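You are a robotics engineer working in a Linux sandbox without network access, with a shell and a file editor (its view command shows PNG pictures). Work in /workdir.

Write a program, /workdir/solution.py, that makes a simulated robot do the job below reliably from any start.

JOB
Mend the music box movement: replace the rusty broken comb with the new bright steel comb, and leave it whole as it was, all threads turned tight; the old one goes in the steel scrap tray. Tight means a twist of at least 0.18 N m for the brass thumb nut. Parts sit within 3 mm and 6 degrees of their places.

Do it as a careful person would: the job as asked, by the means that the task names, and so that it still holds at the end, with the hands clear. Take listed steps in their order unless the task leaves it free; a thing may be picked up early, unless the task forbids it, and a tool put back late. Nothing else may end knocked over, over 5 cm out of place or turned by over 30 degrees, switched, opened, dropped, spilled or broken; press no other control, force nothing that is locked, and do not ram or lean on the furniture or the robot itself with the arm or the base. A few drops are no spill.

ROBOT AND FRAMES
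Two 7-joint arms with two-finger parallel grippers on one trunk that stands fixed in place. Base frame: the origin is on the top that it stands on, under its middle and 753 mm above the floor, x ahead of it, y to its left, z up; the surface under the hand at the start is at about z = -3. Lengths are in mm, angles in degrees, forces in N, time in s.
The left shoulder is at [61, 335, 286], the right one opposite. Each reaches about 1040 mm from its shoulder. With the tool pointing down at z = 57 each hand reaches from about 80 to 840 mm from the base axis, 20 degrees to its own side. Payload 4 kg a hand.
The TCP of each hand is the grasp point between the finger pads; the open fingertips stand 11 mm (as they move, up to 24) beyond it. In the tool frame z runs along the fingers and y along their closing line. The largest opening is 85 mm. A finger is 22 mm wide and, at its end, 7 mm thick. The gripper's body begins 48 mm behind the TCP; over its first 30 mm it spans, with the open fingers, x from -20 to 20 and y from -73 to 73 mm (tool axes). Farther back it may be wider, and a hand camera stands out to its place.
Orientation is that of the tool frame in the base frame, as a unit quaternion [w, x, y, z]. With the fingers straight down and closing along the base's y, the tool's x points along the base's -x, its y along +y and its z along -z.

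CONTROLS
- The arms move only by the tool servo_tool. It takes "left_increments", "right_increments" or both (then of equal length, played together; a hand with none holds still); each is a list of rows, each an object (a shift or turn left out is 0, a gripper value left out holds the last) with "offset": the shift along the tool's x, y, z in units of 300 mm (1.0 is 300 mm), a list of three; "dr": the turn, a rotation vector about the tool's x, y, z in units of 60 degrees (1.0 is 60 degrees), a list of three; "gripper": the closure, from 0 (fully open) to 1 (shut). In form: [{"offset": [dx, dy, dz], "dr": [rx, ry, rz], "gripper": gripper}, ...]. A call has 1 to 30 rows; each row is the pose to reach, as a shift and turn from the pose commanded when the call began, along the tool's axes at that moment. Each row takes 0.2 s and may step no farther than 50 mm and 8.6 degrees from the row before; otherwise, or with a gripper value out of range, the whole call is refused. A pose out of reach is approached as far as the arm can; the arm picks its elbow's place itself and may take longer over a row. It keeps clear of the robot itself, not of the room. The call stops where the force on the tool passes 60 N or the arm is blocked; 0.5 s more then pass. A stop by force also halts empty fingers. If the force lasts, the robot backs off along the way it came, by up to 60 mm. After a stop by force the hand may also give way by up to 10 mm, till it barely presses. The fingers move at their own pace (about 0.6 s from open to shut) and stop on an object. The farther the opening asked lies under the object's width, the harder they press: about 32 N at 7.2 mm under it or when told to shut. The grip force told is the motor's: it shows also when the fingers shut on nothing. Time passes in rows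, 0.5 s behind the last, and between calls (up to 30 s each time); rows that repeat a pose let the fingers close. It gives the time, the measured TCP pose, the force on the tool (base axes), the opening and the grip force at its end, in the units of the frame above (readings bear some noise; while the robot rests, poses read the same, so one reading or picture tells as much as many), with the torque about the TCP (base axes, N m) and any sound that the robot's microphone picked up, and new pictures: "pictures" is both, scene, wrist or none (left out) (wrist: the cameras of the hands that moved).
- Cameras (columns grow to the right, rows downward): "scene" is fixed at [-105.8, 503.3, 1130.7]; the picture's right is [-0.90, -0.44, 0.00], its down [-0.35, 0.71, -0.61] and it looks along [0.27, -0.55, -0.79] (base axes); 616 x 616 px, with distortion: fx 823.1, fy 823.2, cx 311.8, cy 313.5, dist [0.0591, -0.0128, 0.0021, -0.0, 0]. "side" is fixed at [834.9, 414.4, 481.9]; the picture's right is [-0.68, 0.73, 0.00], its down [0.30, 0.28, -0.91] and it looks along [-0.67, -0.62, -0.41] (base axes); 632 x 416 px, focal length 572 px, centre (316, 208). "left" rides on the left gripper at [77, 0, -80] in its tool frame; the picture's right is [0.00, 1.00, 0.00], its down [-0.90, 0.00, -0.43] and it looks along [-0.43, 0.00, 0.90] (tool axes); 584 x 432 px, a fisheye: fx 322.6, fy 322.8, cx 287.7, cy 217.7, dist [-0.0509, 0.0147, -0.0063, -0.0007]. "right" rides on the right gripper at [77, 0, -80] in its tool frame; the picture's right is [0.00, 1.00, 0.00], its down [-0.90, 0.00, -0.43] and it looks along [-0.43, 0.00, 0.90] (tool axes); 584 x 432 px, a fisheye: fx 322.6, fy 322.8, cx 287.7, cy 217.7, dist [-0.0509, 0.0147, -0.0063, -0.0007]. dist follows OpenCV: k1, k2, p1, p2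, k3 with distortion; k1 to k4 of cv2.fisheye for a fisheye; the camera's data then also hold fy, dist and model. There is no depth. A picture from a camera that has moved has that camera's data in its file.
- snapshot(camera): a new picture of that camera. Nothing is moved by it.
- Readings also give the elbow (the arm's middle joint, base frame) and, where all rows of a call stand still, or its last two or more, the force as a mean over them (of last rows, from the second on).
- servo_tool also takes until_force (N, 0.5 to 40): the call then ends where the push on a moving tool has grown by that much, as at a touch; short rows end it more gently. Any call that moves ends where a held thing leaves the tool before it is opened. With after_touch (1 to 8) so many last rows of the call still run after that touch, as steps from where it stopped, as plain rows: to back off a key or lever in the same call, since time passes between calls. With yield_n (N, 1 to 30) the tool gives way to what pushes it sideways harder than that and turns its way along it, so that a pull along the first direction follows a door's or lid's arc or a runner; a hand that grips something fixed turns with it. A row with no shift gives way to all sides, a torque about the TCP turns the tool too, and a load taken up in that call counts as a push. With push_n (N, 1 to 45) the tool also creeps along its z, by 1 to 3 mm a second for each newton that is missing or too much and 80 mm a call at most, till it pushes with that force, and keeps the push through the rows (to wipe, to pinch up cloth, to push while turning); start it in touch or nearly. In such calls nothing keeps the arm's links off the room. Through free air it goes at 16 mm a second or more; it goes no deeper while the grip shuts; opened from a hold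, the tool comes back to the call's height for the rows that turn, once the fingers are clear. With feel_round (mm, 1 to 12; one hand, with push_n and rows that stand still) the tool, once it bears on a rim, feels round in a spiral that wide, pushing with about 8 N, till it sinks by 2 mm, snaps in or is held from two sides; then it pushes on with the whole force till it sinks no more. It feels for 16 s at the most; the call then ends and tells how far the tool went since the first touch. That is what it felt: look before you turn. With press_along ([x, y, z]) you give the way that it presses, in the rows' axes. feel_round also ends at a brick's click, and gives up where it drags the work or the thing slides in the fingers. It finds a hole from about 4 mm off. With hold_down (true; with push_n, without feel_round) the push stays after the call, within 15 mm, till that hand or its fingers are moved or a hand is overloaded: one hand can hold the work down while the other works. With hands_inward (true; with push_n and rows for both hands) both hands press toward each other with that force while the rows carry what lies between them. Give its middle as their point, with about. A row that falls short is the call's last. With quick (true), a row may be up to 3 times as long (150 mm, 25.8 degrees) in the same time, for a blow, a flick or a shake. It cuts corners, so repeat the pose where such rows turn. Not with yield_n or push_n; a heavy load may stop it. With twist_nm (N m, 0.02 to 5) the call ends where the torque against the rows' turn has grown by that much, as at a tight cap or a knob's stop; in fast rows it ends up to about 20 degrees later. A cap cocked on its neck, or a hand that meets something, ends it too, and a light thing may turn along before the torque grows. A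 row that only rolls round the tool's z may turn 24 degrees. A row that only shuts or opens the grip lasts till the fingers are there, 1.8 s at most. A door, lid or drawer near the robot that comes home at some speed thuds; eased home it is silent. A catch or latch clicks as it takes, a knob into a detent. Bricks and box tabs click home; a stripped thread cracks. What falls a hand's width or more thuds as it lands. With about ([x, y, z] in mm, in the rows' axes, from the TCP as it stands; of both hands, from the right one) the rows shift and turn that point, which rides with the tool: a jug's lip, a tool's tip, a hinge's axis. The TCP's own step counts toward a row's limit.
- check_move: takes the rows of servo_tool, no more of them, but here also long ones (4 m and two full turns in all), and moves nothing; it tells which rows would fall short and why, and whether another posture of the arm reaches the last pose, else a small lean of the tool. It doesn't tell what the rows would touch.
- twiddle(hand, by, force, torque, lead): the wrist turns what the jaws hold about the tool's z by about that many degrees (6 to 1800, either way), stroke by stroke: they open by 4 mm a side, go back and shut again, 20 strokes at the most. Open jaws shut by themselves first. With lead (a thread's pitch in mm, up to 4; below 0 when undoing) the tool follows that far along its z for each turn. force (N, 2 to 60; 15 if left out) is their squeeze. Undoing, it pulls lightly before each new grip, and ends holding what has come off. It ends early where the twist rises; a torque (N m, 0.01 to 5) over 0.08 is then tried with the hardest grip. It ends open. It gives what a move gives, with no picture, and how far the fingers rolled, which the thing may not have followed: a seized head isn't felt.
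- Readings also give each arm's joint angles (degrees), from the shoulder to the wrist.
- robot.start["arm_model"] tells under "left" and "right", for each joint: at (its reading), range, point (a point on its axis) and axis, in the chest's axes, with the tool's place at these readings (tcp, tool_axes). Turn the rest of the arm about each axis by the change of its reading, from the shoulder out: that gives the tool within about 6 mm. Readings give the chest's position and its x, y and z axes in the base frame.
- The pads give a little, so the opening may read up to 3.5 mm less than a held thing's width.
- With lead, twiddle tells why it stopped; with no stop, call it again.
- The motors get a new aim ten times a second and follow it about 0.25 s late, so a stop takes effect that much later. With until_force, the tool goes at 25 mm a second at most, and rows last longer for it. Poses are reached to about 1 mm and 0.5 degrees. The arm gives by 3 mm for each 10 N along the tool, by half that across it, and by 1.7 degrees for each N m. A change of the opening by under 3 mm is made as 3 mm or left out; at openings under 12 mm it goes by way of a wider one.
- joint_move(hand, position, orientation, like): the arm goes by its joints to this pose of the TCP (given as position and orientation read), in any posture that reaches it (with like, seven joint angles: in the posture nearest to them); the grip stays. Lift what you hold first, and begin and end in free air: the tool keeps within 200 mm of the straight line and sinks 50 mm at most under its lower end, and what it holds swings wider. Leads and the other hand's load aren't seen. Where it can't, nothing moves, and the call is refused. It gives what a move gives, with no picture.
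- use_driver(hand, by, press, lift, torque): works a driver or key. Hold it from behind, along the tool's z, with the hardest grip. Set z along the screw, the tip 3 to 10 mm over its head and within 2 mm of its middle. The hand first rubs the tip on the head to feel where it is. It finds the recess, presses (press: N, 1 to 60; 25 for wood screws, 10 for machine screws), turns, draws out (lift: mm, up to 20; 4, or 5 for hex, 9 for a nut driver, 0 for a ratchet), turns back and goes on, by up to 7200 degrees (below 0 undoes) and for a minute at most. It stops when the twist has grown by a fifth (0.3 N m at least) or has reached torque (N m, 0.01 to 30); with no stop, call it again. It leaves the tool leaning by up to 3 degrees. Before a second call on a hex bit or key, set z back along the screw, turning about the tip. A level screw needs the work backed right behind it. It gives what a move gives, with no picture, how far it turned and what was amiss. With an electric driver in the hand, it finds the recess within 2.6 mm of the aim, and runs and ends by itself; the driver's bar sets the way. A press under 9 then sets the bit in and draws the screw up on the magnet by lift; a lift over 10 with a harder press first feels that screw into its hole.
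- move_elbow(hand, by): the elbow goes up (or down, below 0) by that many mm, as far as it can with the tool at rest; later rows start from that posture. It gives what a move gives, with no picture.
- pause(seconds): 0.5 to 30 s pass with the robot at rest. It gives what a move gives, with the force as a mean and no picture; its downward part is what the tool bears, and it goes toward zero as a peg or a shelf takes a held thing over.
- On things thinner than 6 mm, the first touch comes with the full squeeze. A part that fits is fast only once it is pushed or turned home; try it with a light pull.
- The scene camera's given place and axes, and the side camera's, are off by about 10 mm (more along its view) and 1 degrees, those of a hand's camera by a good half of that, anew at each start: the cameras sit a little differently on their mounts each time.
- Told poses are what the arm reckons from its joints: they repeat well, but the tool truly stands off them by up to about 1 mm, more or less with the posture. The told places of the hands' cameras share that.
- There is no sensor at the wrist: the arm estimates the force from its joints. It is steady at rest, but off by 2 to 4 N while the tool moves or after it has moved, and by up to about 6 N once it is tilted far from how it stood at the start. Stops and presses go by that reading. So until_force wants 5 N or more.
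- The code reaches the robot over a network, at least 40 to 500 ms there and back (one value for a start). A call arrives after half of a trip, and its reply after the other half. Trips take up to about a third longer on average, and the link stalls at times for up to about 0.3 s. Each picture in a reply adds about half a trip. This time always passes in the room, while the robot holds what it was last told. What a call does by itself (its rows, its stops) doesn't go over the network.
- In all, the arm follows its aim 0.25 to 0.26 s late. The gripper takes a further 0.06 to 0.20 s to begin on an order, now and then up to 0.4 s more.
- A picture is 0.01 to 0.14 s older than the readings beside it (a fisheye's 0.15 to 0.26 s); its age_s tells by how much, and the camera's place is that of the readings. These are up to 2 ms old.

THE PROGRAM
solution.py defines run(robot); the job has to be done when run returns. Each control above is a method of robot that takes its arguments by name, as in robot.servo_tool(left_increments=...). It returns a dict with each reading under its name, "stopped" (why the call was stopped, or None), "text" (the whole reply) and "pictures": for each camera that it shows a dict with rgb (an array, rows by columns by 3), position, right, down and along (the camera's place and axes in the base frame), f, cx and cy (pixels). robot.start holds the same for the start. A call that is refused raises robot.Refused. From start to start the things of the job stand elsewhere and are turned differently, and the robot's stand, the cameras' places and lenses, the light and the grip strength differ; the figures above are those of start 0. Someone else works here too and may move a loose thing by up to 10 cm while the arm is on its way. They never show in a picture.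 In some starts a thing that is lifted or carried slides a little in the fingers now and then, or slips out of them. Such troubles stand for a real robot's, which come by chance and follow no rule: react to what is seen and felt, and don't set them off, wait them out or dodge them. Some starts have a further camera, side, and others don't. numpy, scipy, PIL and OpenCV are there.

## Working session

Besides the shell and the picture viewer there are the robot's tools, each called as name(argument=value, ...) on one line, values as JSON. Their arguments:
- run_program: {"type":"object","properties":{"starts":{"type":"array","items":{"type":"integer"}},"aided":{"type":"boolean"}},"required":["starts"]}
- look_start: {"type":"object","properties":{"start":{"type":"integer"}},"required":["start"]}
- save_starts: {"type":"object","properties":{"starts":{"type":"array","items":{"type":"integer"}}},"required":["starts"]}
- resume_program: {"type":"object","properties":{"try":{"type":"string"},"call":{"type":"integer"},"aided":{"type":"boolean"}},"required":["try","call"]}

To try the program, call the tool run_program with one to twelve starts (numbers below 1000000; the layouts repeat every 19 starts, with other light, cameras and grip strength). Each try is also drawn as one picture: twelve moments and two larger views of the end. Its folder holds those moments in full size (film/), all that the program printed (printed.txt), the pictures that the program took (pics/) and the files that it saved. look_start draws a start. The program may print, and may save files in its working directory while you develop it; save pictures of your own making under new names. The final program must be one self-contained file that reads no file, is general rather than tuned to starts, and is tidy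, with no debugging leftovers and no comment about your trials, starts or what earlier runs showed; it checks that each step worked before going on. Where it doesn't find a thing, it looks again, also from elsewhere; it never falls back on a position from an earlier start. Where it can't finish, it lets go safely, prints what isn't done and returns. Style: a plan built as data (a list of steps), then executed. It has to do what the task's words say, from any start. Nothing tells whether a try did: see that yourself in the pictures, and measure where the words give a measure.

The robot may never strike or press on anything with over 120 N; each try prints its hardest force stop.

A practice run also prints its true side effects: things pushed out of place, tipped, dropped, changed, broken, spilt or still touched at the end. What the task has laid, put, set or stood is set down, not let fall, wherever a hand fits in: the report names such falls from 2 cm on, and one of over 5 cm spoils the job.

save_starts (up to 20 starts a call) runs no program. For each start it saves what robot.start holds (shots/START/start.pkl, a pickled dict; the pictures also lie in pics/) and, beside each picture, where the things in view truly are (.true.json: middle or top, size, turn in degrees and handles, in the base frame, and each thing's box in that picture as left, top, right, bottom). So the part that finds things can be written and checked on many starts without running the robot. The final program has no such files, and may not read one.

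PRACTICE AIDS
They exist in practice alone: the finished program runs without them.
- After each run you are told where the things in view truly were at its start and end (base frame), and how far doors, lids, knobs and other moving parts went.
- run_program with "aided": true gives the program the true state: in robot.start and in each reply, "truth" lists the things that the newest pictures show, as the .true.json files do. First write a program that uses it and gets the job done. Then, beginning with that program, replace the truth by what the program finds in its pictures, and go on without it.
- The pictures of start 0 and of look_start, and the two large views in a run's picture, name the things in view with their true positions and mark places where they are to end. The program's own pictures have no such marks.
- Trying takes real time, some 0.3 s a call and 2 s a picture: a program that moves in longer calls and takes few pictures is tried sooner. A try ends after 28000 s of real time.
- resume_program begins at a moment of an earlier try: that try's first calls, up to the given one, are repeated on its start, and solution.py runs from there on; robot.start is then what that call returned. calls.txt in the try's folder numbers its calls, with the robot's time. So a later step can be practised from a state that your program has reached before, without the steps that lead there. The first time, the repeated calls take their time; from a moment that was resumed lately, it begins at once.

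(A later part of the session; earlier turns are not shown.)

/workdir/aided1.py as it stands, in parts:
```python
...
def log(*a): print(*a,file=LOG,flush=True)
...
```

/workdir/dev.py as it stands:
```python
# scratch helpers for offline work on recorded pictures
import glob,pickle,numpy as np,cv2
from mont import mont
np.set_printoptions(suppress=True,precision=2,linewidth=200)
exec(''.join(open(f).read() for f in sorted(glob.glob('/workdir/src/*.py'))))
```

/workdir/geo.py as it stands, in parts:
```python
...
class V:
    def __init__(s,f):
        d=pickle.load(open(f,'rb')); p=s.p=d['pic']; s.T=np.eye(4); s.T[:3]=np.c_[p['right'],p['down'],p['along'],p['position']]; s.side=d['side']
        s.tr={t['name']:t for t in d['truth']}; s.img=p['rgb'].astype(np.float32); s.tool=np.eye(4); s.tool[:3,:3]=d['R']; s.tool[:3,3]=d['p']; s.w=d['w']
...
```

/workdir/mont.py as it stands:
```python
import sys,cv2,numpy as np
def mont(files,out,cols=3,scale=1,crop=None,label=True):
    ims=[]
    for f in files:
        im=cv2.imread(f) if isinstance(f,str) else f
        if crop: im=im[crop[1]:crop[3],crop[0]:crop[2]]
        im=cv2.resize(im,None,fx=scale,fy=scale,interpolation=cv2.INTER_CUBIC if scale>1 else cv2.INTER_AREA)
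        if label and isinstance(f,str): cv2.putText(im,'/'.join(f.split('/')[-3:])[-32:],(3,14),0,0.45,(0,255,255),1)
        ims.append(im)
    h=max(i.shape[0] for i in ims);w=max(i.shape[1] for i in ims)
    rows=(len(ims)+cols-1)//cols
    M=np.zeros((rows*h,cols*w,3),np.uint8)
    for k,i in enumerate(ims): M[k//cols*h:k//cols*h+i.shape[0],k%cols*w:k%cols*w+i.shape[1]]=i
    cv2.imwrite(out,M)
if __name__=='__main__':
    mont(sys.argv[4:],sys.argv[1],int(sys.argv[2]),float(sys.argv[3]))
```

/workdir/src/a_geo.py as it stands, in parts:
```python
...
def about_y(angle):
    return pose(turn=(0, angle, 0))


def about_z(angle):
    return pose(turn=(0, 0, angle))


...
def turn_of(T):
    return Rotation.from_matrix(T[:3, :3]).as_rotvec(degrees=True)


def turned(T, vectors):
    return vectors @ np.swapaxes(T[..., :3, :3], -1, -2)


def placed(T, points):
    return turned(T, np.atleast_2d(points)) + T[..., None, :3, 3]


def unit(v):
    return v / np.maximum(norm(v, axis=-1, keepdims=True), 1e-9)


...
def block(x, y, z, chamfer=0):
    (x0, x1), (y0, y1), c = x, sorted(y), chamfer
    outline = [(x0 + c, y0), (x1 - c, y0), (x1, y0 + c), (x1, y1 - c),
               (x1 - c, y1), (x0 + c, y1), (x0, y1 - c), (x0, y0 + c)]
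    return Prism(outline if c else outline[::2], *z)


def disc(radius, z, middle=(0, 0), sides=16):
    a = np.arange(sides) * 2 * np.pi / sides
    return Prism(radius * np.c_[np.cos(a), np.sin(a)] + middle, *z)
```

View /workdir/v/m.png

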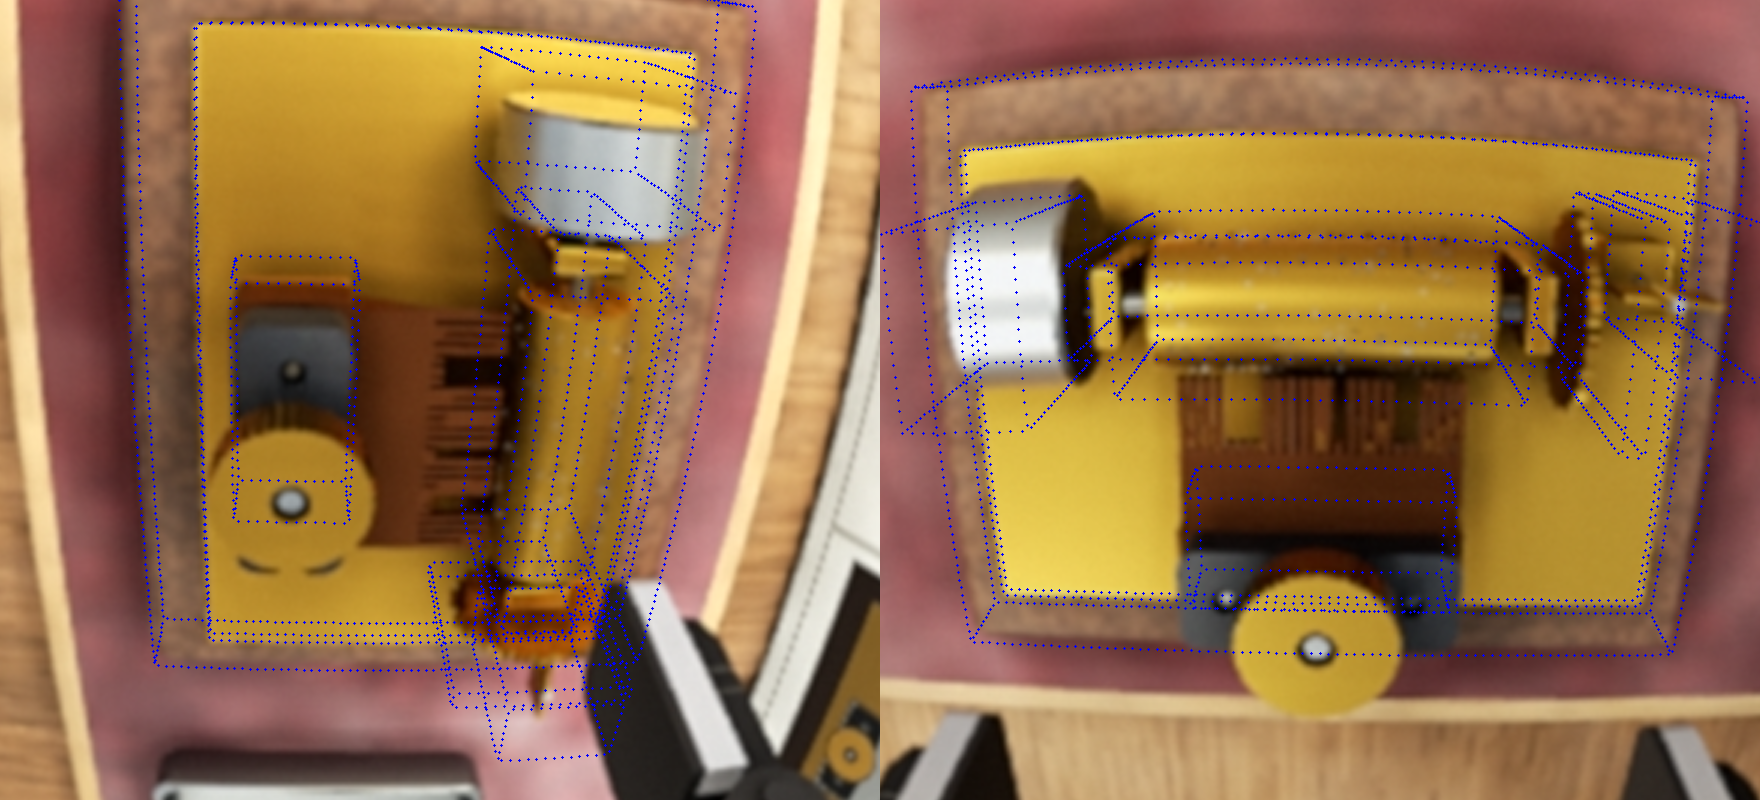

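```bash
cd /workdir && cat > src/b_shapes.py <<'E'

def roller(radius, y, x, z):
    """A cylinder that lies along y; only its room counts, not its edges."""
    solid = disc(radius, y, (x, -z), 12)
    solid.normals = turned(pose(turn=(-90, 0, 0)), solid.normals)
    return solid


class Thing:
    """A rigid thing: the room it takes, the edges that show of it, and its pose once found."""

    holes = np.zeros((0, 2, 3))

    def __init__(self, name, solids, edges=None, at=None):
        self.name, self.solids, self.edges, self.pose = name, solids, edges, at

    def gap(self, points):
        local = placed(inv(self.pose), points)
        return min(solid.gap(local).min() for solid in self.solids)

    def hides(self, points, eye, margin):
        local = placed(inv(self.pose), np.vstack([points, eye]))
        return np.any([solid.hides(local[:-1], local[-1], margin) for solid in self.solids], 0)


class Part(Thing):
    """A part that goes on the stud: origin under its middle hole, y along its row of holes."""

    def __init__(self, name, solids, holes, seat, grips, warmth):
        super().__init__(name, solids, np.vstack([solid.edges(3) for solid in solids]))
        self.height = solids[0].high
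        self.holes = np.array([((0, y, z), (0, 0, side)) for y in holes
                               for z, side in ((self.height, 1), (0, -1))], float)
        self.round = len(holes) == 1
        self.seat = seat        # height of its underside in the finished movement
        self.grips = grips      # (turn of the closing line about z, width, height of the grip)
        self.warmth = warmth    # range of (red - blue) / (red + blue) on its faces


STUD_TOP = 74
THREAD_TURNS = 6
THREAD_LEAD = 1.0
NUT_FLATS = 24.8


def make_parts():
    comb = [block((-11, 11), (-26, 26), (0, 11)), block((11, 38), (-25, 25), (9, 11))]
    nut = [disc(13.7, (4, 15)), disc(8, (0, 4))]
    bar = [block((-10, 10), (-25, 25), (0, 9), 2)]
    row = (-15, 0, 15)
    return [Part("nut", nut, [0], 60, [(a, 26, 7) for a in range(0, 180, 30)], (0.25, 1)),
            Part("bar", bar, row, 51, [(0, 50, 4.5), (90, 20, 4.5)], (-1, 0.25)),
            Part("old comb", comb, row, 40, [(0, 52, 5.5)], (0.25, 1)),
            Part("new comb", comb, row, 40, [(0, 52, 5.5)], (-1, 0.25))]


def make_movement():
    """Origin on the board under the stud, x toward the pinned cylinder."""
    base = block((-35, 95), (-85, 85), (0, 20))
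    plate = block((-20, 80), (-73, 73), (20, 23))
    works = [block((-12, 12), (-26, 26), (23, 40)), disc(2.5, (40, STUD_TOP), sides=6),
             disc(1.7, (40, 57), (0, 15), 4), disc(1.7, (40, 57), (0, -15), 4),
             roller(13.5, (-33, 33), 52, 49), block((44, 60), (-42, 42), (23, 57)),
             roller(19, (46, 70), 52, 49), roller(20, (-53, -46), 52, 49),
             block((46, 74), (-74, -54), (23, 68))]
    edges = np.vstack([plate.rim(True, 3), base.rim(True, 12)])
    return Thing("movement", [base, plate, *works], edges)


def make_board():
    slab = block((-100, 100), (-280, 280), (-8, 0))
    table = block((-900, 900), (-900, 900), (-60, -8))
    return Thing("board", [slab, table], block((-92, 92), (-272, 272), (-8, 0)).rim(True, 10))


def make_tray():
    walls = [block((-50, 50), (s * 51, s * 55), (0, 18)) for s in (-1, 1)]
    walls += [block(x, (-55, 55), (0, 18)) for x in ((-50, -46), (46, 50))]
    rim = block((-49, 49), (-54, 54), (0, 18), 4).rim(True, 4)
    return Thing("tray", [block((-50, 50), (-55, 55), (0, 4)), *walls], rim)


def tip_reach(opening):
    """How far the fingertips stand beyond the TCP."""
    return np.interp(opening, (0, 27, 40, 52, 62, 75, 85), (23.7, 23.6, 22.4, 20.6, 18.2, 14.4, 10.5))


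def make_hand(opening, at=None):
    """The gripper with its camera and wrist, in the tool frame."""
    tip, y = tip_reach(opening), opening / 2
    fingers = [solid for s in (-1, 1) for solid in (
        block((-11, 11), (s * y, s * (y + 7.5)), (tip - 20, tip)),
        block((-11, 11), (s * y, s * (y + 12)), (tip - 38, tip - 20)),
        block((-18, 18), (s * max(y - 14, 0), s * (y + 32)), (-48, tip - 38)))]
    body = [block((-20, 20), (-73, 73), (-78, -48))]
    behind = [disc(48, (-330, -90), sides=8), block((20, 100), (-28, 28), (-125, -68))]
    hand = Thing("hand", fingers + body, at=at)
    hand.skin = np.vstack([solid.edges(4 if solid in fingers else 15)[:, 0]
                           for solid in fingers + body + behind])
    return hand

E
cat > src/c_see.py <<'E'

# ---------------------------------------------------------------- pictures

def sample(image, pixels):
    """The image's values at (column, row) places of any shape; 0 outside."""
    flat = pixels.reshape(-1, 1, 2).astype(np.float32)
    values = [cv2.remap(image, flat[k:k + 30000], None, cv2.INTER_LINEAR)
              for k in range(0, len(flat), 30000)]
    return np.concatenate(values or [np.zeros(0)]).reshape(pixels.shape[:-1] + image.shape[2:])


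def edge_field(tone, blur):
    """Per pixel, how clearly an edge runs there, as a vector at twice the angle of its normal."""
    gx, gy = (cv2.Sobel(tone, -1, *order, scale=1 / 8) for order in ((1, 0), (0, 1)))
    xx, xy, yy = (cv2.GaussianBlur(g.sum(2), (0, 0), blur) for g in (gx * gx, gx * gy, gy * gy))
    return np.dstack([xx - yy, 2 * xy]) / (xx + yy + 0.04 ** 2)[..., None]


def doubled(normals):
    x, y = normals[..., 0], normals[..., 1]
    return np.stack([x * x - y * y, 2 * x * y], -1)


def dark_spots(grey):
    """The round dark spots of a picture, the clearest first: rows of column, row."""
    layers = []
    for size in (1.5, 2.2, 3.2, 4.6):
        smooth = cv2.GaussianBlur(grey, (0, 0), size)
        xx, xy, yy = (cv2.Sobel(smooth, -1, *order, scale=size ** 2 / 4)
                      for order in ((2, 0), (1, 1), (0, 2)))
        layers.append((xx + yy) / 2 - np.hypot((xx - yy) / 2, xy) * 1.2)
    depth = cv2.GaussianBlur(np.max(layers, 0), (0, 0), 1)
    rows, columns = np.nonzero((depth == cv2.dilate(depth, np.ones((7, 7)))) & (depth > 0.03))
    spots = np.c_[columns, rows][np.argsort(-depth[rows, columns])[:150]].astype(float)
    for step in np.eye(2):
        before, here, after = (sample(depth, spots + k * step) for k in (-1, 0, 1))
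        spots += np.clip((after - before) / (2 * (2 * here - before - after) + 1e-9), -1, 1)[:, None] * step
    return spots


class Mount:
    """How a hand camera truly sits against the place that the robot tells."""

    def __init__(self):
        self.pose = np.eye(4)


class View:
    """A picture of a hand camera."""

    def __init__(self, picture, mount, hand):
        self.mount, self.hand = mount, hand
        self.told = np.eye(4)
        self.told[:3] = np.transpose([picture[k] for k in ("right", "down", "along", "position")])
        self.focal = np.array([picture["f"], picture["fy"]])
        self.centre = np.array([picture["cx"], picture["cy"]])
        self.angles = np.linspace(0, 1.4, 400)
        self.radii = self.angles * np.polyval([*picture["dist"][::-1], 1], self.angles ** 2)
        self.rgb = cv2.GaussianBlur(np.float32(picture["rgb"]), (0, 0), 0.7)
        self.tone = np.log(self.rgb + 40)
        self.field = edge_field(self.tone, 1.0)
        self.spots = dark_spots(np.log(self.rgb.max(2) + 20))
        free = np.ones(self.rgb.shape[:2], np.uint8)
        free[tuple(np.clip(self.spots[:, ::-1].round(), 0, np.array(free.shape) - 1).astype(int).T)] = 0
        self.near_spot = np.exp(-(cv2.distanceTransform(free, cv2.DIST_L2, 3) / 3) ** 2)

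    @property
    def pose(self):
        return self.told @ self.mount.pose

    @property
    def eye(self):
        return self.pose[:3, 3]

    def project(self, points):
        local = placed(inv(self.pose), points)
        angle = np.arctan2(norm(local[..., :2], axis=-1, keepdims=True), local[..., 2:])
        return self.centre + self.focal * unit(local[..., :2]) * np.interp(angle, self.angles, self.radii)

    def rays(self, pixels):
        flat = (pixels - self.centre) / self.focal
        angle = np.interp(norm(flat, axis=1, keepdims=True), self.radii, self.angles)
        return turned(self.pose, np.c_[unit(flat) * np.sin(angle), np.cos(angle)])

    def frames(self, pixels):
        inside = (pixels > 4) & (pixels < np.array(self.rgb.shape[1::-1]) - 5)
        return inside.all(-1) & (norm((pixels - self.centre) / self.focal, axis=-1) < 1)

    def sees(self, points, others):
        """Which points lie in the picture with neither the hand nor the other things before them."""
        hidden = [thing.hides(points, self.eye, -0.7) for thing in others]
        return self.frames(self.project(points)) & ~np.any([self.hand.hides(points, self.eye, 1), *hidden], 0)

    def outline(self, thing, poses):
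        """The thing's edge points at these poses: places, pixels, normals, and which face the eye."""
        points, tangents, first, second = thing.edges.transpose(1, 0, 2)
        toward = placed(inv(poses), self.eye) - points
        a, b = (toward * first).sum(-1) > 0, (toward * second).sum(-1) > 0
        facing = (a ^ b) | (a & b & ((first * second).sum(-1) < 0.5))
        places = placed(poses, points)
        pixels = self.project(places)
        along = unit(self.project(places + turned(poses, tangents)) - pixels)
        return places, pixels, along[..., ::-1] * (-1, 1), facing

    def holes(self, thing, poses):
        """The places of the thing's holes at these poses, and which face the eye."""
        points, normals = thing.holes.transpose(1, 0, 2)
        return placed(poses, points), (unit(placed(inv(poses), self.eye) - points) * normals).sum(-1) > 0.3

    def match(self, thing, others, reach):
        """Ties points of the thing to edges and spots within reach (px): point, pixel, direction."""
        places, pixels, normals, facing = self.outline(thing, thing.pose)
        seen = facing & self.sees(places, [thing, *others])
        steps = np.arange(-reach - 1, reach + 1.01, 0.25)
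        across = sample(self.rgb, pixels[:, None] + steps[:, None] * normals[:, None])
        slope = norm(across[:, 8:] - across[:, :-8], axis=2)
        best = slope.argmax(1)
        seen &= (slope.max(1) > 10) & (best > 0) & (best < slope.shape[1] - 1)
        ties = list(zip(thing.edges[seen, 0], (pixels + normals * steps[best + 4, None])[seen], normals[seen]))
        places, facing = self.holes(thing, thing.pose)
        for k in np.flatnonzero(facing & self.sees(places, others)) if len(self.spots) else ():
            apart = norm(self.spots - self.project(places[k]), axis=1)
            if apart.min() < reach + 1:
                ties += [(thing.holes[k, 0], self.spots[apart.argmin()], way) for way in np.eye(2)] * 8
        return [np.array(column) for column in zip(*ties)]


FLAT = (30, 30, 0, 0, 0, 20)        # how far a pose may give: shifts (mm), turns (degrees)
UPRIGHT = (30, 30, 30, 0, 0, 20)
FREE = (10, 10, 10, 10, 10, 10)
MOUNTED = (6, 6, 10, 0.6, 0.6, 0.6)


def fit(thing, views, others, give, reaches, mount=None):
    """Adjusts the thing's pose, and the camera's mount if given, to the pictures."""
    bodies = [thing, mount] if mount else [thing]
    scale = np.array([give, MOUNTED][:len(bodies)], float)
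    starts = [body.pose for body in bodies]
    x = np.zeros(scale.size)

    def misses(x):
        for body, start, (shift, turn) in zip(bodies, starts, (x * scale.ravel()).reshape(-1, 2, 3)):
            body.pose = start @ pose(shift, turn)
        return np.concatenate([((view.project(placed(thing.pose, points)) - pixels) * ways).sum(1)
                               for view, points, pixels, ways in ties] or [np.zeros(0)])

    for reach in reaches:
        ties = [(view, *tie) for view in views for tie in [view.match(thing, others, reach)] if tie]
        for _ in range(3):
            miss = misses(x)
            slopes = np.transpose([(misses(x + d) - miss) / 1e-3 for d in np.eye(len(x)) * 1e-3])
            weighted = slopes.T / (1 + (miss / (0.3 * reach)) ** 2)
            x = x - np.linalg.solve(weighted @ slopes + np.eye(len(x)), weighted @ miss + x)
        misses(x)


def likeness(thing, poses, views, others=None):
    """How well the pictures bear out the thing at each pose, from about 0 to 1.

    With others, there is one pose, and what they or the thing itself hide does not count.
    """
    found, due = np.zeros((2, 2) + poses.shape[:-2])
    for view in views:
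        places, pixels, normals, facing = view.outline(thing, poses)
        facing &= view.frames(pixels) if others is None else view.sees(places, [thing, *others])
        found[0] += ((sample(view.field, pixels) * doubled(normals)).sum(-1) * facing).sum(-1)
        due[0] += facing.sum(-1)
        places, facing = view.holes(thing, poses)
        pixels = view.project(places)
        facing &= view.frames(pixels) if others is None else view.sees(places, others)
        found[1] += (sample(view.near_spot, pixels) * facing).sum(-1)
        due[1] += facing.sum(-1)
    return (found[0] + 6 * found[1]) / np.maximum(due[0] + 6 * due[1], 20)


def sweep(thing, view, floor, others=()):
    """Sets a large upright thing where its rim best fits the picture, seen as from above."""
    cell, half = 2.0, 240
    grid = (np.indices((2 * half, 2 * half))[::-1].transpose(1, 2, 0) - half) * cell + view.eye[:2]
    level = np.full((2 * half, 2 * half, 1), floor + thing.edges[0, 0, 2])
    field = edge_field(sample(view.tone, view.project(np.dstack([grid, level]))), 1.3)
    size = int(norm(thing.edges[:, 0, :2], axis=1).max() / cell) + 2
    tries = []
    for yaw in np.arange(-90, 90, 150 / size):
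        points, _, _, outward = turned(about_z(yaw), thing.edges).transpose(1, 0, 2)
        stamp = np.zeros((2 * size + 1, 2 * size + 1, 2), np.float32)
        stamp[tuple((points[:, 1::-1] / cell + size).round().astype(int).T)] = doubled(outward)
        score = sum(cv2.filter2D(field[..., k], -1, stamp[..., k], borderType=cv2.BORDER_CONSTANT) for k in (0, 1))
        tries.append((score.max(), yaw, *grid.reshape(-1, 2)[score.argmax()]))
    _, yaw, x, y = max(tries)
    thing.pose = pose((x, y, floor), (0, 0, yaw))

E
cat >> dev.py <<'E'
NAMES={'nut':'brass thumb nut','bar':'black clamp bar','old comb':'rusty broken comb','new comb':'bright steel comb','movement':'music box movement','tray':'steel scrap tray','board':'red project board'}
def load(f,mounts):
    d=pickle.load(open(f,'rb')); T=np.eye(4); T[:3,:3]=d['R']; T[:3,3]=d['p']
    v=View(d['pic'],mounts[d.get('side','right')],make_hand(d.get('w',85),T)); v.tr={t['name']:t for t in d['truth'] if 'centre' in t}; v.tool=T; v.f=f; return v
def truepose(v,name):
    t=v.tr[NAMES[name]]; off={'nut':(0,0,-7.5),'bar':(0,0,-4.5),'movement':(-30,0,-37),'tray':(0,0,-9),'board':(0,0,4)}.get(name,(-13.5,0,-5.5))
    return pose(t['centre'],(0,0,t['yaw']+90))@pose(off)
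def err(T,T0): return np.r_[(T-T0)[:3,3],turn_of(inv(T0)@T)].round(1)
def draw(v,things,others=(),k=2,crop=None):
    im=cv2.resize(np.uint8(v.rgb[:,:,::-1]),None,fx=k,fy=k,interpolation=cv2.INTER_CUBIC); pt=lambda u:tuple(((u+.5)*k-.5).round().astype(int).tolist())
    for t in things:
        pl,px,n,f=v.outline(t,t.pose); f&=v.sees(pl,[t]+[o for o in others if o is not t])
        for u in px[f]: cv2.circle(im,pt(u),1,(255,60,0),-1)
    for u in v.spots: cv2.drawMarker(im,pt(u),(0,255,0),0,5)
    if crop:
        c=np.clip(pt(v.project(things[0].pose[:3,3])[0]),crop,np.array(im.shape[1::-1])-crop); im=im[c[1]-crop:c[1]+crop,c[0]-crop:c[0]+crop]
    return im
RUNS=['runs/010_start2']+sorted(glob.glob('runs/011_*'))
E
cat > t2.py <<'E'
from dev import *
import time
out={}
for d in RUNS:
    t0=time.time(); ms={'left':Mount(),'right':Mount()}; V=lambda n:load(f'{d}/{n}.pkl',ms)
    sr=V('sr'); m=make_movement(); sweep(m,sr,0); fit(m,[sr],[],UPRIGHT,(6,3,2)); T0=truepose(sr,'movement'); l0=likeness(m,m.pose,[sr],[])
    nut=make_parts()[0]; e=nut.solids[0].rim(True,2); e[:,0,2]+=60
    tg=Thing('t',m.solids+[block((-11,38),(-26,26),(40,60))],np.vstack([m.edges,e]),m.pose)
    vs=[sr]+[V('k%d'%i) for i in range(3)]
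    fit(tg,vs,[],UPRIGHT,(16,10,6,3,2),ms['right']); z1=err(tg.pose,T0)
    tg.pose[2,3]=sr.tr['music box movement']['foot_top_z'][0]; fit(tg,vs,[],FLAT,(6,3,2),ms['right']); m.pose=tg.pose
    b=make_board(); sweep(b,sr,m.pose[2,3]); fit(b,[sr],[m],FLAT,(4,2)); tr=make_tray(); sweep(tr,sr,m.pose[2,3]); fit(tr,[sr],[m],FLAT,(4,2))
    print(d[9:],'%.2f'%l0,z1[[0,1,2,5]],err(ms['right'].pose,np.eye(4)),'%.2f'%likeness(m,m.pose,vs,[]),'board',err(b.pose,T0@pose((30,0,0)))[[0,1,5]],'%.2f'%likeness(b,b.pose,[sr],[m]),'tray',err(tr.pose,T0@pose((10,-190,0)))[[0,1,5]],'%.2f'%likeness(tr,tr.pose,[sr],[m]),end=' ')
    vs=[V('l%d'%i) for i in range(3)]; M0=m.pose; fit(m,vs,[],FLAT,(24,16,10,6,3,2),ms['left']); print('L',err(m.pose,truepose(vs[0],'movement'))[[0,1,5]],err(ms['left'].pose,np.eye(4))[:3],'%.2f'%likeness(m,m.pose,vs,[]),'%.1fs'%(time.time()-t0))
    out[d]=({k:v.pose for k,v in ms.items()},M0,b.pose,tr.pose)
pickle.dump(out,open('v/cal.pkl','wb'))
E
python3 t2.py
```

```text
start2 0.81 [-0.2  0.7  1.5 -0.9] [ 0.7 -1.2 -9.8 -0.1 -0.3 -0.4] 0.80 board [-0.7  0.7 -0.8] 0.94 tray [-5.   2.1 -0.8] 0.92 L [-0.3 -0.7 -0. ] [-2.8  1.7 -6.2] 0.82 5.5s
start0 0.83 [ 5.2  4.3 16.2 -2.7] [ 2.3 -0.4 -4.5 -0.1 -1.5  1.4] 0.60 board [ 8.3  7.9 -1.4] 0.74 tray [-5.3  3.  -3.3] 0.90 L [ 0.2 -0.2  0.6] [-5.5  1.7  1.7] 0.79 5.6s
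start1 0.83 [-0.4 -0.5 -0.7  0.4] [ 1.4 -0.3  7.1 -0.1  0.   0.1] 0.80 board [-0.6 -0.1  0.3] 0.90 tray [-0.8  0.6  0.7] 0.94 L [ 0.5 -0.7  1. ] [1.5 6.  1.4] 0.78 5.8s
start11 0.84 [ 0.3 -0.7  2.3 -0.8] [-4.7 -4.9  4.4 -0.6  0.1  0.5] 0.81 board [-0.6 -1.7 -0.5] 0.95 tray [-3.4  0.3 -0.6] 0.93 L [ 0.3 -0.9  0.4] [ 2.1 -6.7 11.4] 0.80 5.7s
start14 0.69 [ 201.5 -114.3  -35.5   -1.8] [ -8.9  -1.7 -15.   -0.1  -1.3  -0.2] 0.23 board [10.9 -6.   0.5] 0.57 tray [  0.  -22.   -0.3] 0.92 L [ 211.5 -109.6    4.1] [ 0.3 -0.5  0.5] 0.22 5.4s
start16 0.84 [-0.7 -0.3 -0.5 -0.8] [ 1.7  0.3  0.2  0.2 -0.3  0.7] 0.80 board [-1. -1. -1.] 0.93 tray [-5.3  2.2 -1. ] 0.91 L [-0.1  0.3  0.5] [ 3.6 -6.  -1.9] 0.82 5.4s
start4 0.80 [-0.2  0.4 -1.3 -0.1] [ 1.9  0.7  7.6  0.6 -0.1  0.7] 0.78 board [-0.1  0.8 -0.5] 0.87 tray [-3.4  2.7 -0.4] 0.90 L [0.6 0.  0.1] [-1.   2.5  6.8] 0.72 5.4s
start6 0.87 [ -2.6  -5.3 -17.6   1.2] [ 0.6 -0.7 17.5  0.8  0.8 -0. ] 0.56 board [ -8.7 -14.9  -0.1] 0.80 tray [-2.8  0.2 -0.3] 0.82 L [ 0.2 -0.2 -0.2] [ 3.6  1.9 12.4] 0.75 5.3s
start9 0.73 [ 191.1 -177.4  -12.    -2.2] [-5.7 -2.4  6.3  0.   0.3  0.2] 0.59 board [ -1.1 -14.4   0.2] 0.86 tray [-1.1 -8.6 -0.5] 0.93 L [ 197.  -194.2   -4.1] [ -0.2 -11.1 -20.4] 0.58 5.4s
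```

```bash
cd /workdir && python3 - <<'E'
import re
s=open('src/b_shapes.py').read()
s=s.replace('''    def __init__(self, name, solids, edges=None, at=None):
        self.name, self.solids, self.edges, self.pose = name, solids, edges, at
''','''    def __init__(self, name, solids, edges=None, at=None, contrast=0):
        self.name, self.solids, self.edges, self.pose = name, solids, edges, at
        self.contrast = contrast    # 1: lighter than what is round it, -1: darker, 0: either
''')
s=s.replace('''    edges = np.vstack([plate.rim(True, 3), base.rim(True, 12)])
    return Thing("movement", [base, plate, *works], edges)''','''    return Thing("movement", [base, plate, *works], plate.rim(True, 3), contrast=1)''')
s=s.replace('''    return Thing("board", [slab, table], block((-92, 92), (-272, 272), (-8, 0)).rim(True, 10))''','''    inlay = block((-92, 92), (-272, 272), (-8, 0))
    return Thing("board", [slab, table], inlay.rim(True, 10), contrast=-1)''')
open('src/b_shapes.py','w').write(s)
s=open('src/c_see.py').read()
s=s.replace('''        slope = norm(across[:, 8:] - across[:, :-8], axis=2)
''','''        change = across[:, :-8] - across[:, 8:]
        slope = thing.contrast * change[..., 1] if thing.contrast else norm(change, axis=2)
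''')
s=s.replace("def sweep(thing, view, floor, others=()):","def sweep(thing, view, floor, board=None):")
s=s.replace("    tries = []\n","    allowed = abs(placed(inv(board.pose), places)[..., 0]) < 110 if board else 1\n    tries = []\n")
s=s.replace('''    level = np.full((2 * half, 2 * half, 1), floor + thing.edges[0, 0, 2])
    field = edge_field(sample(view.tone, view.project(np.dstack([grid, level]))), 1.3)''','''    places = np.dstack([grid, np.full(grid.shape[:2], floor + thing.edges[0, 0, 2])])
    field = edge_field(sample(view.tone, view.project(places)), 1.3)''')
s=s.replace("        score = sum(cv2.filter2D(field[..., k], -1, stamp[..., k], borderType=cv2.BORDER_CONSTANT) for k in (0, 1))","        score = allowed * sum(cv2.filter2D(field[..., k], -1, stamp[..., k]) for k in (0, 1))")
open('src/c_see.py','w').write(s)
s=open('t2.py').read()
s=s.replace("sweep(m,sr,0);","b=make_board(); sweep(b,sr,5); sweep(m,sr,5,b);")
s=s.replace("    out[d]=","    ims.append(draw(sr,[tr],[m],4,220))\n    out[d]=").replace("out={}","out={}; ims=[]")+"mont(ims[:8],'v/m.png',4,.8)\n"
open('t2.py','w').write(s)
E
python3 t2.py
```

```text
start2 0.82 [-0.3  0.7  1.4 -0.9] [ 0.6 -1.2 -9.6 -0.1 -0.2 -0.3] 0.85 board [-0.6  1.1 -0.8] 0.94 tray [-5.1  2.3 -0.8] 0.92 L [-0.3 -0.7  0. ] [-2.5  0.9 -5.8] 0.87 7.3s
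start0 0.84 [ 4.5  4.  14.4 -2.3] [-0.4 -1.7 -3.4 -0.4 -0.9  0.9] 0.58 board [ 4.4 11.3 -1.4] 0.70 tray [-3.4  3.1 -1.8] 0.91 L [ 0.2 -0.2  0.6] [-5.3  1.3  2. ] 0.86 7.6s
start1 0.84 [-0.4 -0.5 -0.7  0.4] [ 1.4 -0.4  7.2 -0.1  0.1  0.1] 0.87 board [-0.6  0.1  0.4] 0.90 tray [-0.8  0.6  0.8] 0.94 L [ 0.5 -0.7  0.9] [1.5 5.2 1.6] 0.83 7.7s
start11 0.85 [ 0.2 -0.8  2.3 -0.7] [-4.9 -5.   4.6 -0.6  0.2  0.4] 0.87 board [-0.5 -1.3 -0.5] 0.95 tray [-2.9  0.5 -0.5] 0.93 L [ 0.3 -0.9  0.3] [ 1.9 -7.  11.6] 0.87 8.5s
start14 0.70 [ -19.4 -167.    21.    -0.3] [  7.2  -6.9 -13.2  -0.9  -1.4   0.4] 0.47 board [13.5  9.3 -0.2] 0.60 tray [ 1.7 -8.  -0.8] 0.87 L [ -18.6 -159.4   -2.2] [13.9 -1.8 14.7] 0.39 8.6s
start16 0.87 [-0.7 -0.4 -0.4 -0.8] [ 1.5  0.2  0.4  0.1 -0.3  0.6] 0.86 board [-0.9 -0.7 -0.9] 0.93 tray [-4.7  2.  -1.6] 0.91 L [-0.1  0.3  0.5] [ 3.2 -6.  -1.8] 0.88 8.7s
start4 0.83 [-0.2  0.4 -1.2 -0. ] [ 1.8  0.7  7.8  0.5 -0.   0.6] 0.85 board [-0.   1.  -0.4] 0.87 tray [-3.   2.8 -0.4] 0.90 L [ 0.5  0.1 -0. ] [-1.3  2.3  7.1] 0.77 8.6s
start6 0.89 [ -2.6  -5.2 -17.1   1.2] [-0.3 -1.3 16.9  0.6  1.1 -0.4] 0.62 board [-9.2 -6.5  0.2] 0.79 tray [-1.3  0.5  0.7] 0.82 L [ 0.2 -0.2 -0.2] [ 3.5  1.3 12.5] 0.81 8.6s
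start9 0.80 [ -4.1  -4.2 -18.9   1.5] [-4.3 -6.3 16.3  0.2  1.4 -0.2] 0.64 board [-9.8 -6.  -0.1] 0.76 tray [-3.3  1.   0.3] 0.83 L [ 1.5 -0.8  0.2] [-0.1  3.9  3.2] 0.83 8.5s
```

View /workdir/v/m.png

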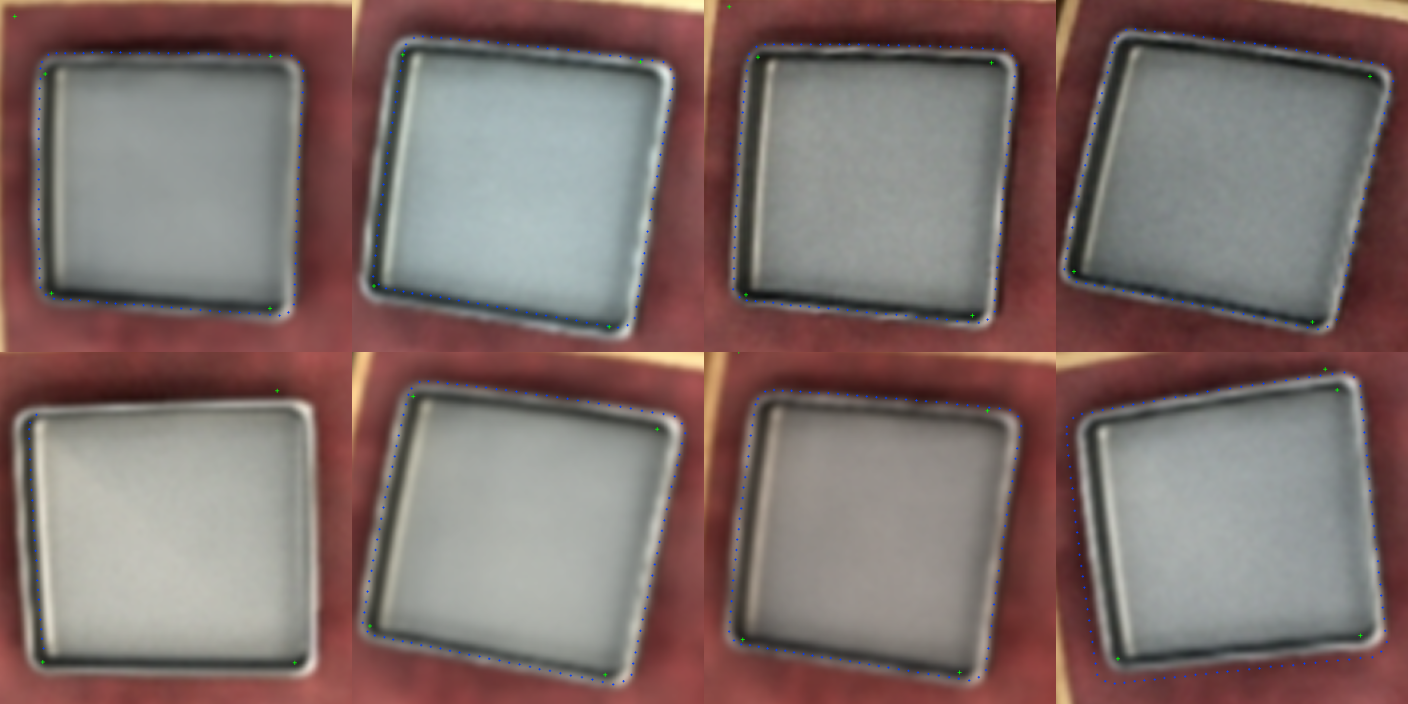

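```bash
cd /workdir && python3 - <<'E'
s=open('src/c_see.py').read()
i=s.index('def sweep(')
s=s[:i]+'''BRASS, RED, GREY = (0.17, 0.85), (0.45, -0.05), (0, 0)     # tones of red over green, green over blue


def sweep(thing, colour, view, floor, board=None):
    """Sets a large upright thing where its rim and colour best fit the picture, seen as from above."""
    cell, half = 2.0, 240
    grid = (np.indices((2 * half, 2 * half))[::-1].transpose(1, 2, 0) - half) * cell + view.eye[:2]
    places = np.dstack([grid, np.full(grid.shape[:2], floor + thing.edges[0, 0, 2])])
    tone = sample(view.tone, view.project(places))
    tinted = np.exp(-(norm(tone[..., :2] - tone[..., 1:] - np.float32(colour), axis=2) / 0.3) ** 2)
    layers = np.dstack([edge_field(tone, 1.3), tinted])
    allowed = abs(placed(inv(board.pose), places)[..., 0]) < 110 if board else 1
    size = int(norm(thing.edges[:, 0, :2], axis=1).max() / cell) + 5
    tries = []
    for yaw in np.arange(-90, 90, 180 / size):
        points, _, _, outward = turned(about_z(yaw), thing.edges).transpose(1, 0, 2)
        on, within, without = (tuple(((points + step * outward)[:, 1::-1] / cell + size).round().astype(int).T)
                               for step in (0, -6, 6))
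        stamp = np.zeros((2 * size + 1, 2 * size + 1, 3), np.float32)
        stamp[..., :2][on] = doubled(outward)
        stamp[..., 2][within], stamp[..., 2][without] = 2, -2
        score = allowed * sum(cv2.filter2D(layers[..., k], -1, stamp[..., k]) for k in range(3))
        tries.append((score.max(), yaw, *grid.reshape(-1, 2)[score.argmax()]))
    _, yaw, x, y = max(tries)
    thing.pose = pose((x, y, floor), (0, 0, yaw))


def find_holes(views, floor):
    """The places where dark spots of two pictures meet, at the height of things on the bench."""
    found = [np.zeros((0, 3))]
    for one, two in combinations(views, 2):
        a, b, apart = one.rays(one.spots), two.rays(two.spots), two.eye - one.eye
        cos = a @ b.T
        near = ((a @ apart)[:, None] - cos * (b @ apart)) / (1 - cos ** 2 + 1e-9)
        p = one.eye + near[..., None] * a[:, None]
        q = two.eye + (near * cos - b @ apart)[..., None] * b
        meet = (norm(p - q, axis=2) < 1.5) & (cos < 0.99) & (abs(p[..., 2] - floor - 42) < 50) & (near < 330)
        found.append((p + q)[meet] / 2)
    return np.vstack(found)


def poses_on_holes(part, holes):
    """Every pose that puts the holes of one of the part's faces on holes that were found."""
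    if part.round:
        turns = [about_z(yaw) @ about_y(tilt) for tilt in range(0, 181, 15)
                 for yaw in np.arange(0, 360, 15 / max(np.sin(np.radians(tilt)), 0.01))]
        frames = [pose(hole) for hole in holes]
    else:
        turns = [about_y(roll) for roll in range(0, 360, 8)]
        frames = []
        for i, k in np.argwhere(abs(norm(holes[:, None] - holes, axis=2) - 30) < 1.5):
            middle, y = (holes[i] + holes[k]) / 2, unit(holes[i] - holes[k])
            known = any(norm(F[:3, 3] - middle) < 1 and F[:3, 1] @ y > 0.997 for F in frames)
            if not known and norm(holes - middle, axis=1).min() < 1.5:
                x = unit(np.cross(y, (0, 0, 1)))
                frames.append(pose(middle))
                frames[-1][:3, :3] = np.c_[x, y, np.cross(x, y)]
    on_face = np.array([turn @ pose((0, 0, -z)) for turn in turns for z in (0, part.height)])
    on_face = on_face[on_face[:, 2, 2] * np.resize((-1, 1), len(on_face)) > -0.2]
    return (np.reshape(frames, (-1, 1, 4, 4)) @ on_face).reshape(-1, 4, 4)


def colour_fits(part, views, others):
    """Whether the faces round the part's holes are as warm or cool in colour as they should be."""
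    ring = np.array([(x, y, 0) for x in (-4.5, 4.5) for y in (-4.5, 4.5)])
    colours = [np.zeros((0, 3))]
    for view in views:
        holes = part.holes[view.holes(part, part.pose)[1], 0]
        places = placed(part.pose, (holes[:, None] + ring).reshape(-1, 3))
        colours.append(sample(view.rgb, view.project(places[view.sees(places, others)])))
    red, _, blue = np.vstack(colours).T
    warmth = ((red - blue) / (red + blue + 1))[blue < 170]
    return len(warmth) < 3 or part.warmth[0] <= np.median(warmth) <= part.warmth[1]


def best_fit(part, poses, views, others, give=FREE):
    """Fits the part from the likeliest of the poses; gives the best likeness and its pose."""
    if not len(poses):
        return 0, None
    poses, before, fits = np.array(poses), part.pose, [(0, None)]
    rough = np.concatenate([likeness(part, poses[k:k + 500], views) for k in range(0, len(poses), 500)])
    while len(fits) < 9 and rough.max() > -1:
        part.pose = poses[rough.argmax()]
        rough[(norm((poses - part.pose)[:, :3, 3], axis=1) < 4) & (norm((poses - part.pose)[:, :3, :3], axis=(1, 2)) < 0.6)] = -1
        fit(part, views, others, give, (4, 2.5, 1.5))
        fits.append((likeness(part, part.pose, views, others) * colour_fits(part, views, others), part.pose))
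    part.pose = before
    return max(fits, key=lambda f: f[0])

'''
open('src/c_see.py','w').write(s)
s=open('src/b_shapes.py').read()
s=s.replace("*walls], rim)","*walls], rim, contrast=1)").replace("rim = block((-49, 49), (-54, 54), (0, 18), 4)","rim = block((-50, 50), (-55, 55), (0, 18), 4)")
open('src/b_shapes.py','w').write(s)
s=open('t2.py').read()
s=s.replace("sweep(b,","sweep(b,RED,").replace("sweep(m,","sweep(m,BRASS,").replace("sweep(tr,","sweep(tr,GREY,").replace("np.vstack([m.edges,e]),m.pose)","np.vstack([m.edges,e]),m.pose,1)")
open('t2.py','w').write(s)
E
python3 t2.py
cat > t3.py <<'E'
from dev import *
cal=pickle.load(open('v/cal.pkl','rb')); ims=[]
for d in RUNS:
    ms={'left':Mount(),'right':Mount()}
    for k in ms: ms[k].pose=cal[d][0][k]
    P={p.name:p for p in make_parts()}; print(d[9:],end=' ')
    for n,f in (('nut','nut_p'),('nut','nut_h3'),('bar','bar_p'),('bar','bar_h3'),('new comb','new_p'),('new comb','new_h3'),('old comb','old_h')):
        v=load(f'{d}/{f}.pkl',ms); p=P[n]; T0=truepose(v,n); s,T=best_fit(p,[T0],[v],[])
        if T is None: print('| none',end=''); T=T0
        p.pose=T; e=err(T,T0); print('|%.2f %.1f %.0f'%(s,norm(e[:3]),norm(e[3:5])),end=''); 
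        if d in RUNS[:3]+RUNS[5:6]: ims.append(draw(v,[p],[],3,130 if n=='nut' else 260) if 0 else cv2.resize(draw(v,[p],[],3,130 if n=='nut' else 230),(250,250),interpolation=cv2.INTER_AREA))
    print()
mont(ims,'v/m.png',7,1)
E
python3 t3.py
```

```text
start2 0.82 [-0.3  0.7  1.2 -0.9] [ 0.6 -1.2 -9.6 -0.1 -0.2 -0.3] 0.85 board [-0.6  1.1 -0.8] 0.94 tray [-3.5  0.9 -0.8] 0.91 L [-0.3 -0.7 -0. ] [-2.4  0.7 -5.8] 0.87 12.4s
start0 0.84 [ 4.1  3.7 12.9 -2.1] [-4.1 -1.9  6.9  0.4 -0.5  0.7] 0.85 board [ 0.5  0.2 -1. ] 0.94 tray [-2.8  1.4 -1.1] 0.92 L [ 0.2 -0.2  0.6] [-5.4  1.3  2. ] 0.86 11.1s
start1 0.84 [-0.5 -0.5 -0.9  0.4] [ 1.4 -0.3  7.1 -0.1  0.1  0.1] 0.87 board [-0.6  0.2  0.3] 0.90 tray [ 0.4 -0.1  0.5] 0.93 L [ 0.5 -0.7  0.9] [1.4 5.3 1.6] 0.83 9.5s
start11 0.85 [ 0.2 -0.7  2.1 -0.7] [-4.9 -5.   4.6 -0.6  0.2  0.4] 0.87 board [-0.5 -1.1 -0.5] 0.95 tray [-2.  -0.7 -0.6] 0.93 L [ 0.3 -0.9  0.4] [ 1.9 -7.  11.6] 0.87 9.1s
start14 0.87 [-0.2 -0.4  0.  -0.2] [ 0.5 -4.4  9.6  0.5  0.2  0.1] 0.87 board [-0.4 -0.3 -0.1] 0.86 tray [-1.1 -0.1  0.1] 0.94 L [0.1 0.5 0.5] [-9.   4.8 -3.1] 0.83 9.7s
start16 0.87 [-0.8 -0.4 -0.9 -0.7] [ 1.4  0.1  0.3  0.1 -0.2  0.5] 0.86 board [-0.9 -0.5 -0.9] 0.93 tray [-3.7  0.3 -1. ] 0.92 L [-0.1  0.3  0.5] [ 3.2 -6.1 -1.8] 0.88 8.9s
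start4 0.83 [-0.3  0.4 -1.5 -0.1] [ 1.8  0.7  7.8  0.6 -0.   0.7] 0.85 board [-0.1  1.  -0.5] 0.87 tray [-1.7  1.2 -0.3] 0.90 L [ 0.5  0.1 -0. ] [-1.3  2.3  7.1] 0.77 9.1s
start6 0.89 [ -2.6  -5.2 -17.3   1.2] [-1.6 -1.7 19.7  0.7  1.3 -0.5] 0.61 board [-2.4  8.8  0.9] 0.63 tray [-3.   3.  -4.8] 0.65 L [ 0.2 -0.2 -0.2] [ 3.5  1.4 12.5] 0.81 9.7s
start9 0.80 [ -4.1  -4.3 -19.2   1.5] [-4.2 -5.  17.   0.6  1.4  0.3] 0.64 board [-8.1  7.8 -1.5] 0.71 tray [-9.4 -0.1  0.1] 0.76 L [ 1.5 -0.8  0.2] [-0.1  3.9  3.2] 0.83 9.5s
start2 |0.78 1.1 1|0.72 5.3 1|0.76 1.3 3|0.70 3.1 4|0.56 0.9 1|0.58 4.0 2|0.55 1.0 3
start0 |0.78 2.2 1|0.47 3.4 10| none|0.00 0.0 0| none|0.00 0.0 0|0.63 1.0 1|0.53 1.1 1|0.51 0.4 1
start1 |0.77 0.7 1|0.73 2.9 2|0.77 3.1 2|0.74 2.0 1|0.68 1.3 1|0.61 0.6 1|0.60 1.0 1
start11 |0.80 1.2 1|0.78 4.8 1|0.74 0.3 1|0.66 0.9 2|0.61 0.8 1|0.60 0.6 2|0.48 1.0 2
start14 |0.89 1.8 2|0.63 3.5 2|0.79 1.5 1|0.73 2.9 1|0.65 0.6 1|0.55 0.6 3|0.55 1.1 2
start16 |0.90 2.7 3|0.63 2.2 1|0.75 1.5 2|0.72 2.5 1|0.55 1.6 1|0.54 2.0 4|0.53 0.6 1
start4 |0.87 1.1 2|0.68 2.3 2|0.70 0.6 1|0.06 4.5 6|0.68 0.5 0|0.63 1.6 4|0.50 1.3 3
start6 |0.16 1.3 5|0.04 1.9 4|0.11 0.7 3| none|0.00 0.0 0|0.21 4.1 1|0.03 2.4 1| none|0.00 0.0 0
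start9 | none|0.00 0.0 0| none|0.00 0.0 0| none|0.00 0.0 0| none|0.00 0.0 0|0.21 7.4 3|0.05 5.5 6|0.53 1.0 1
```

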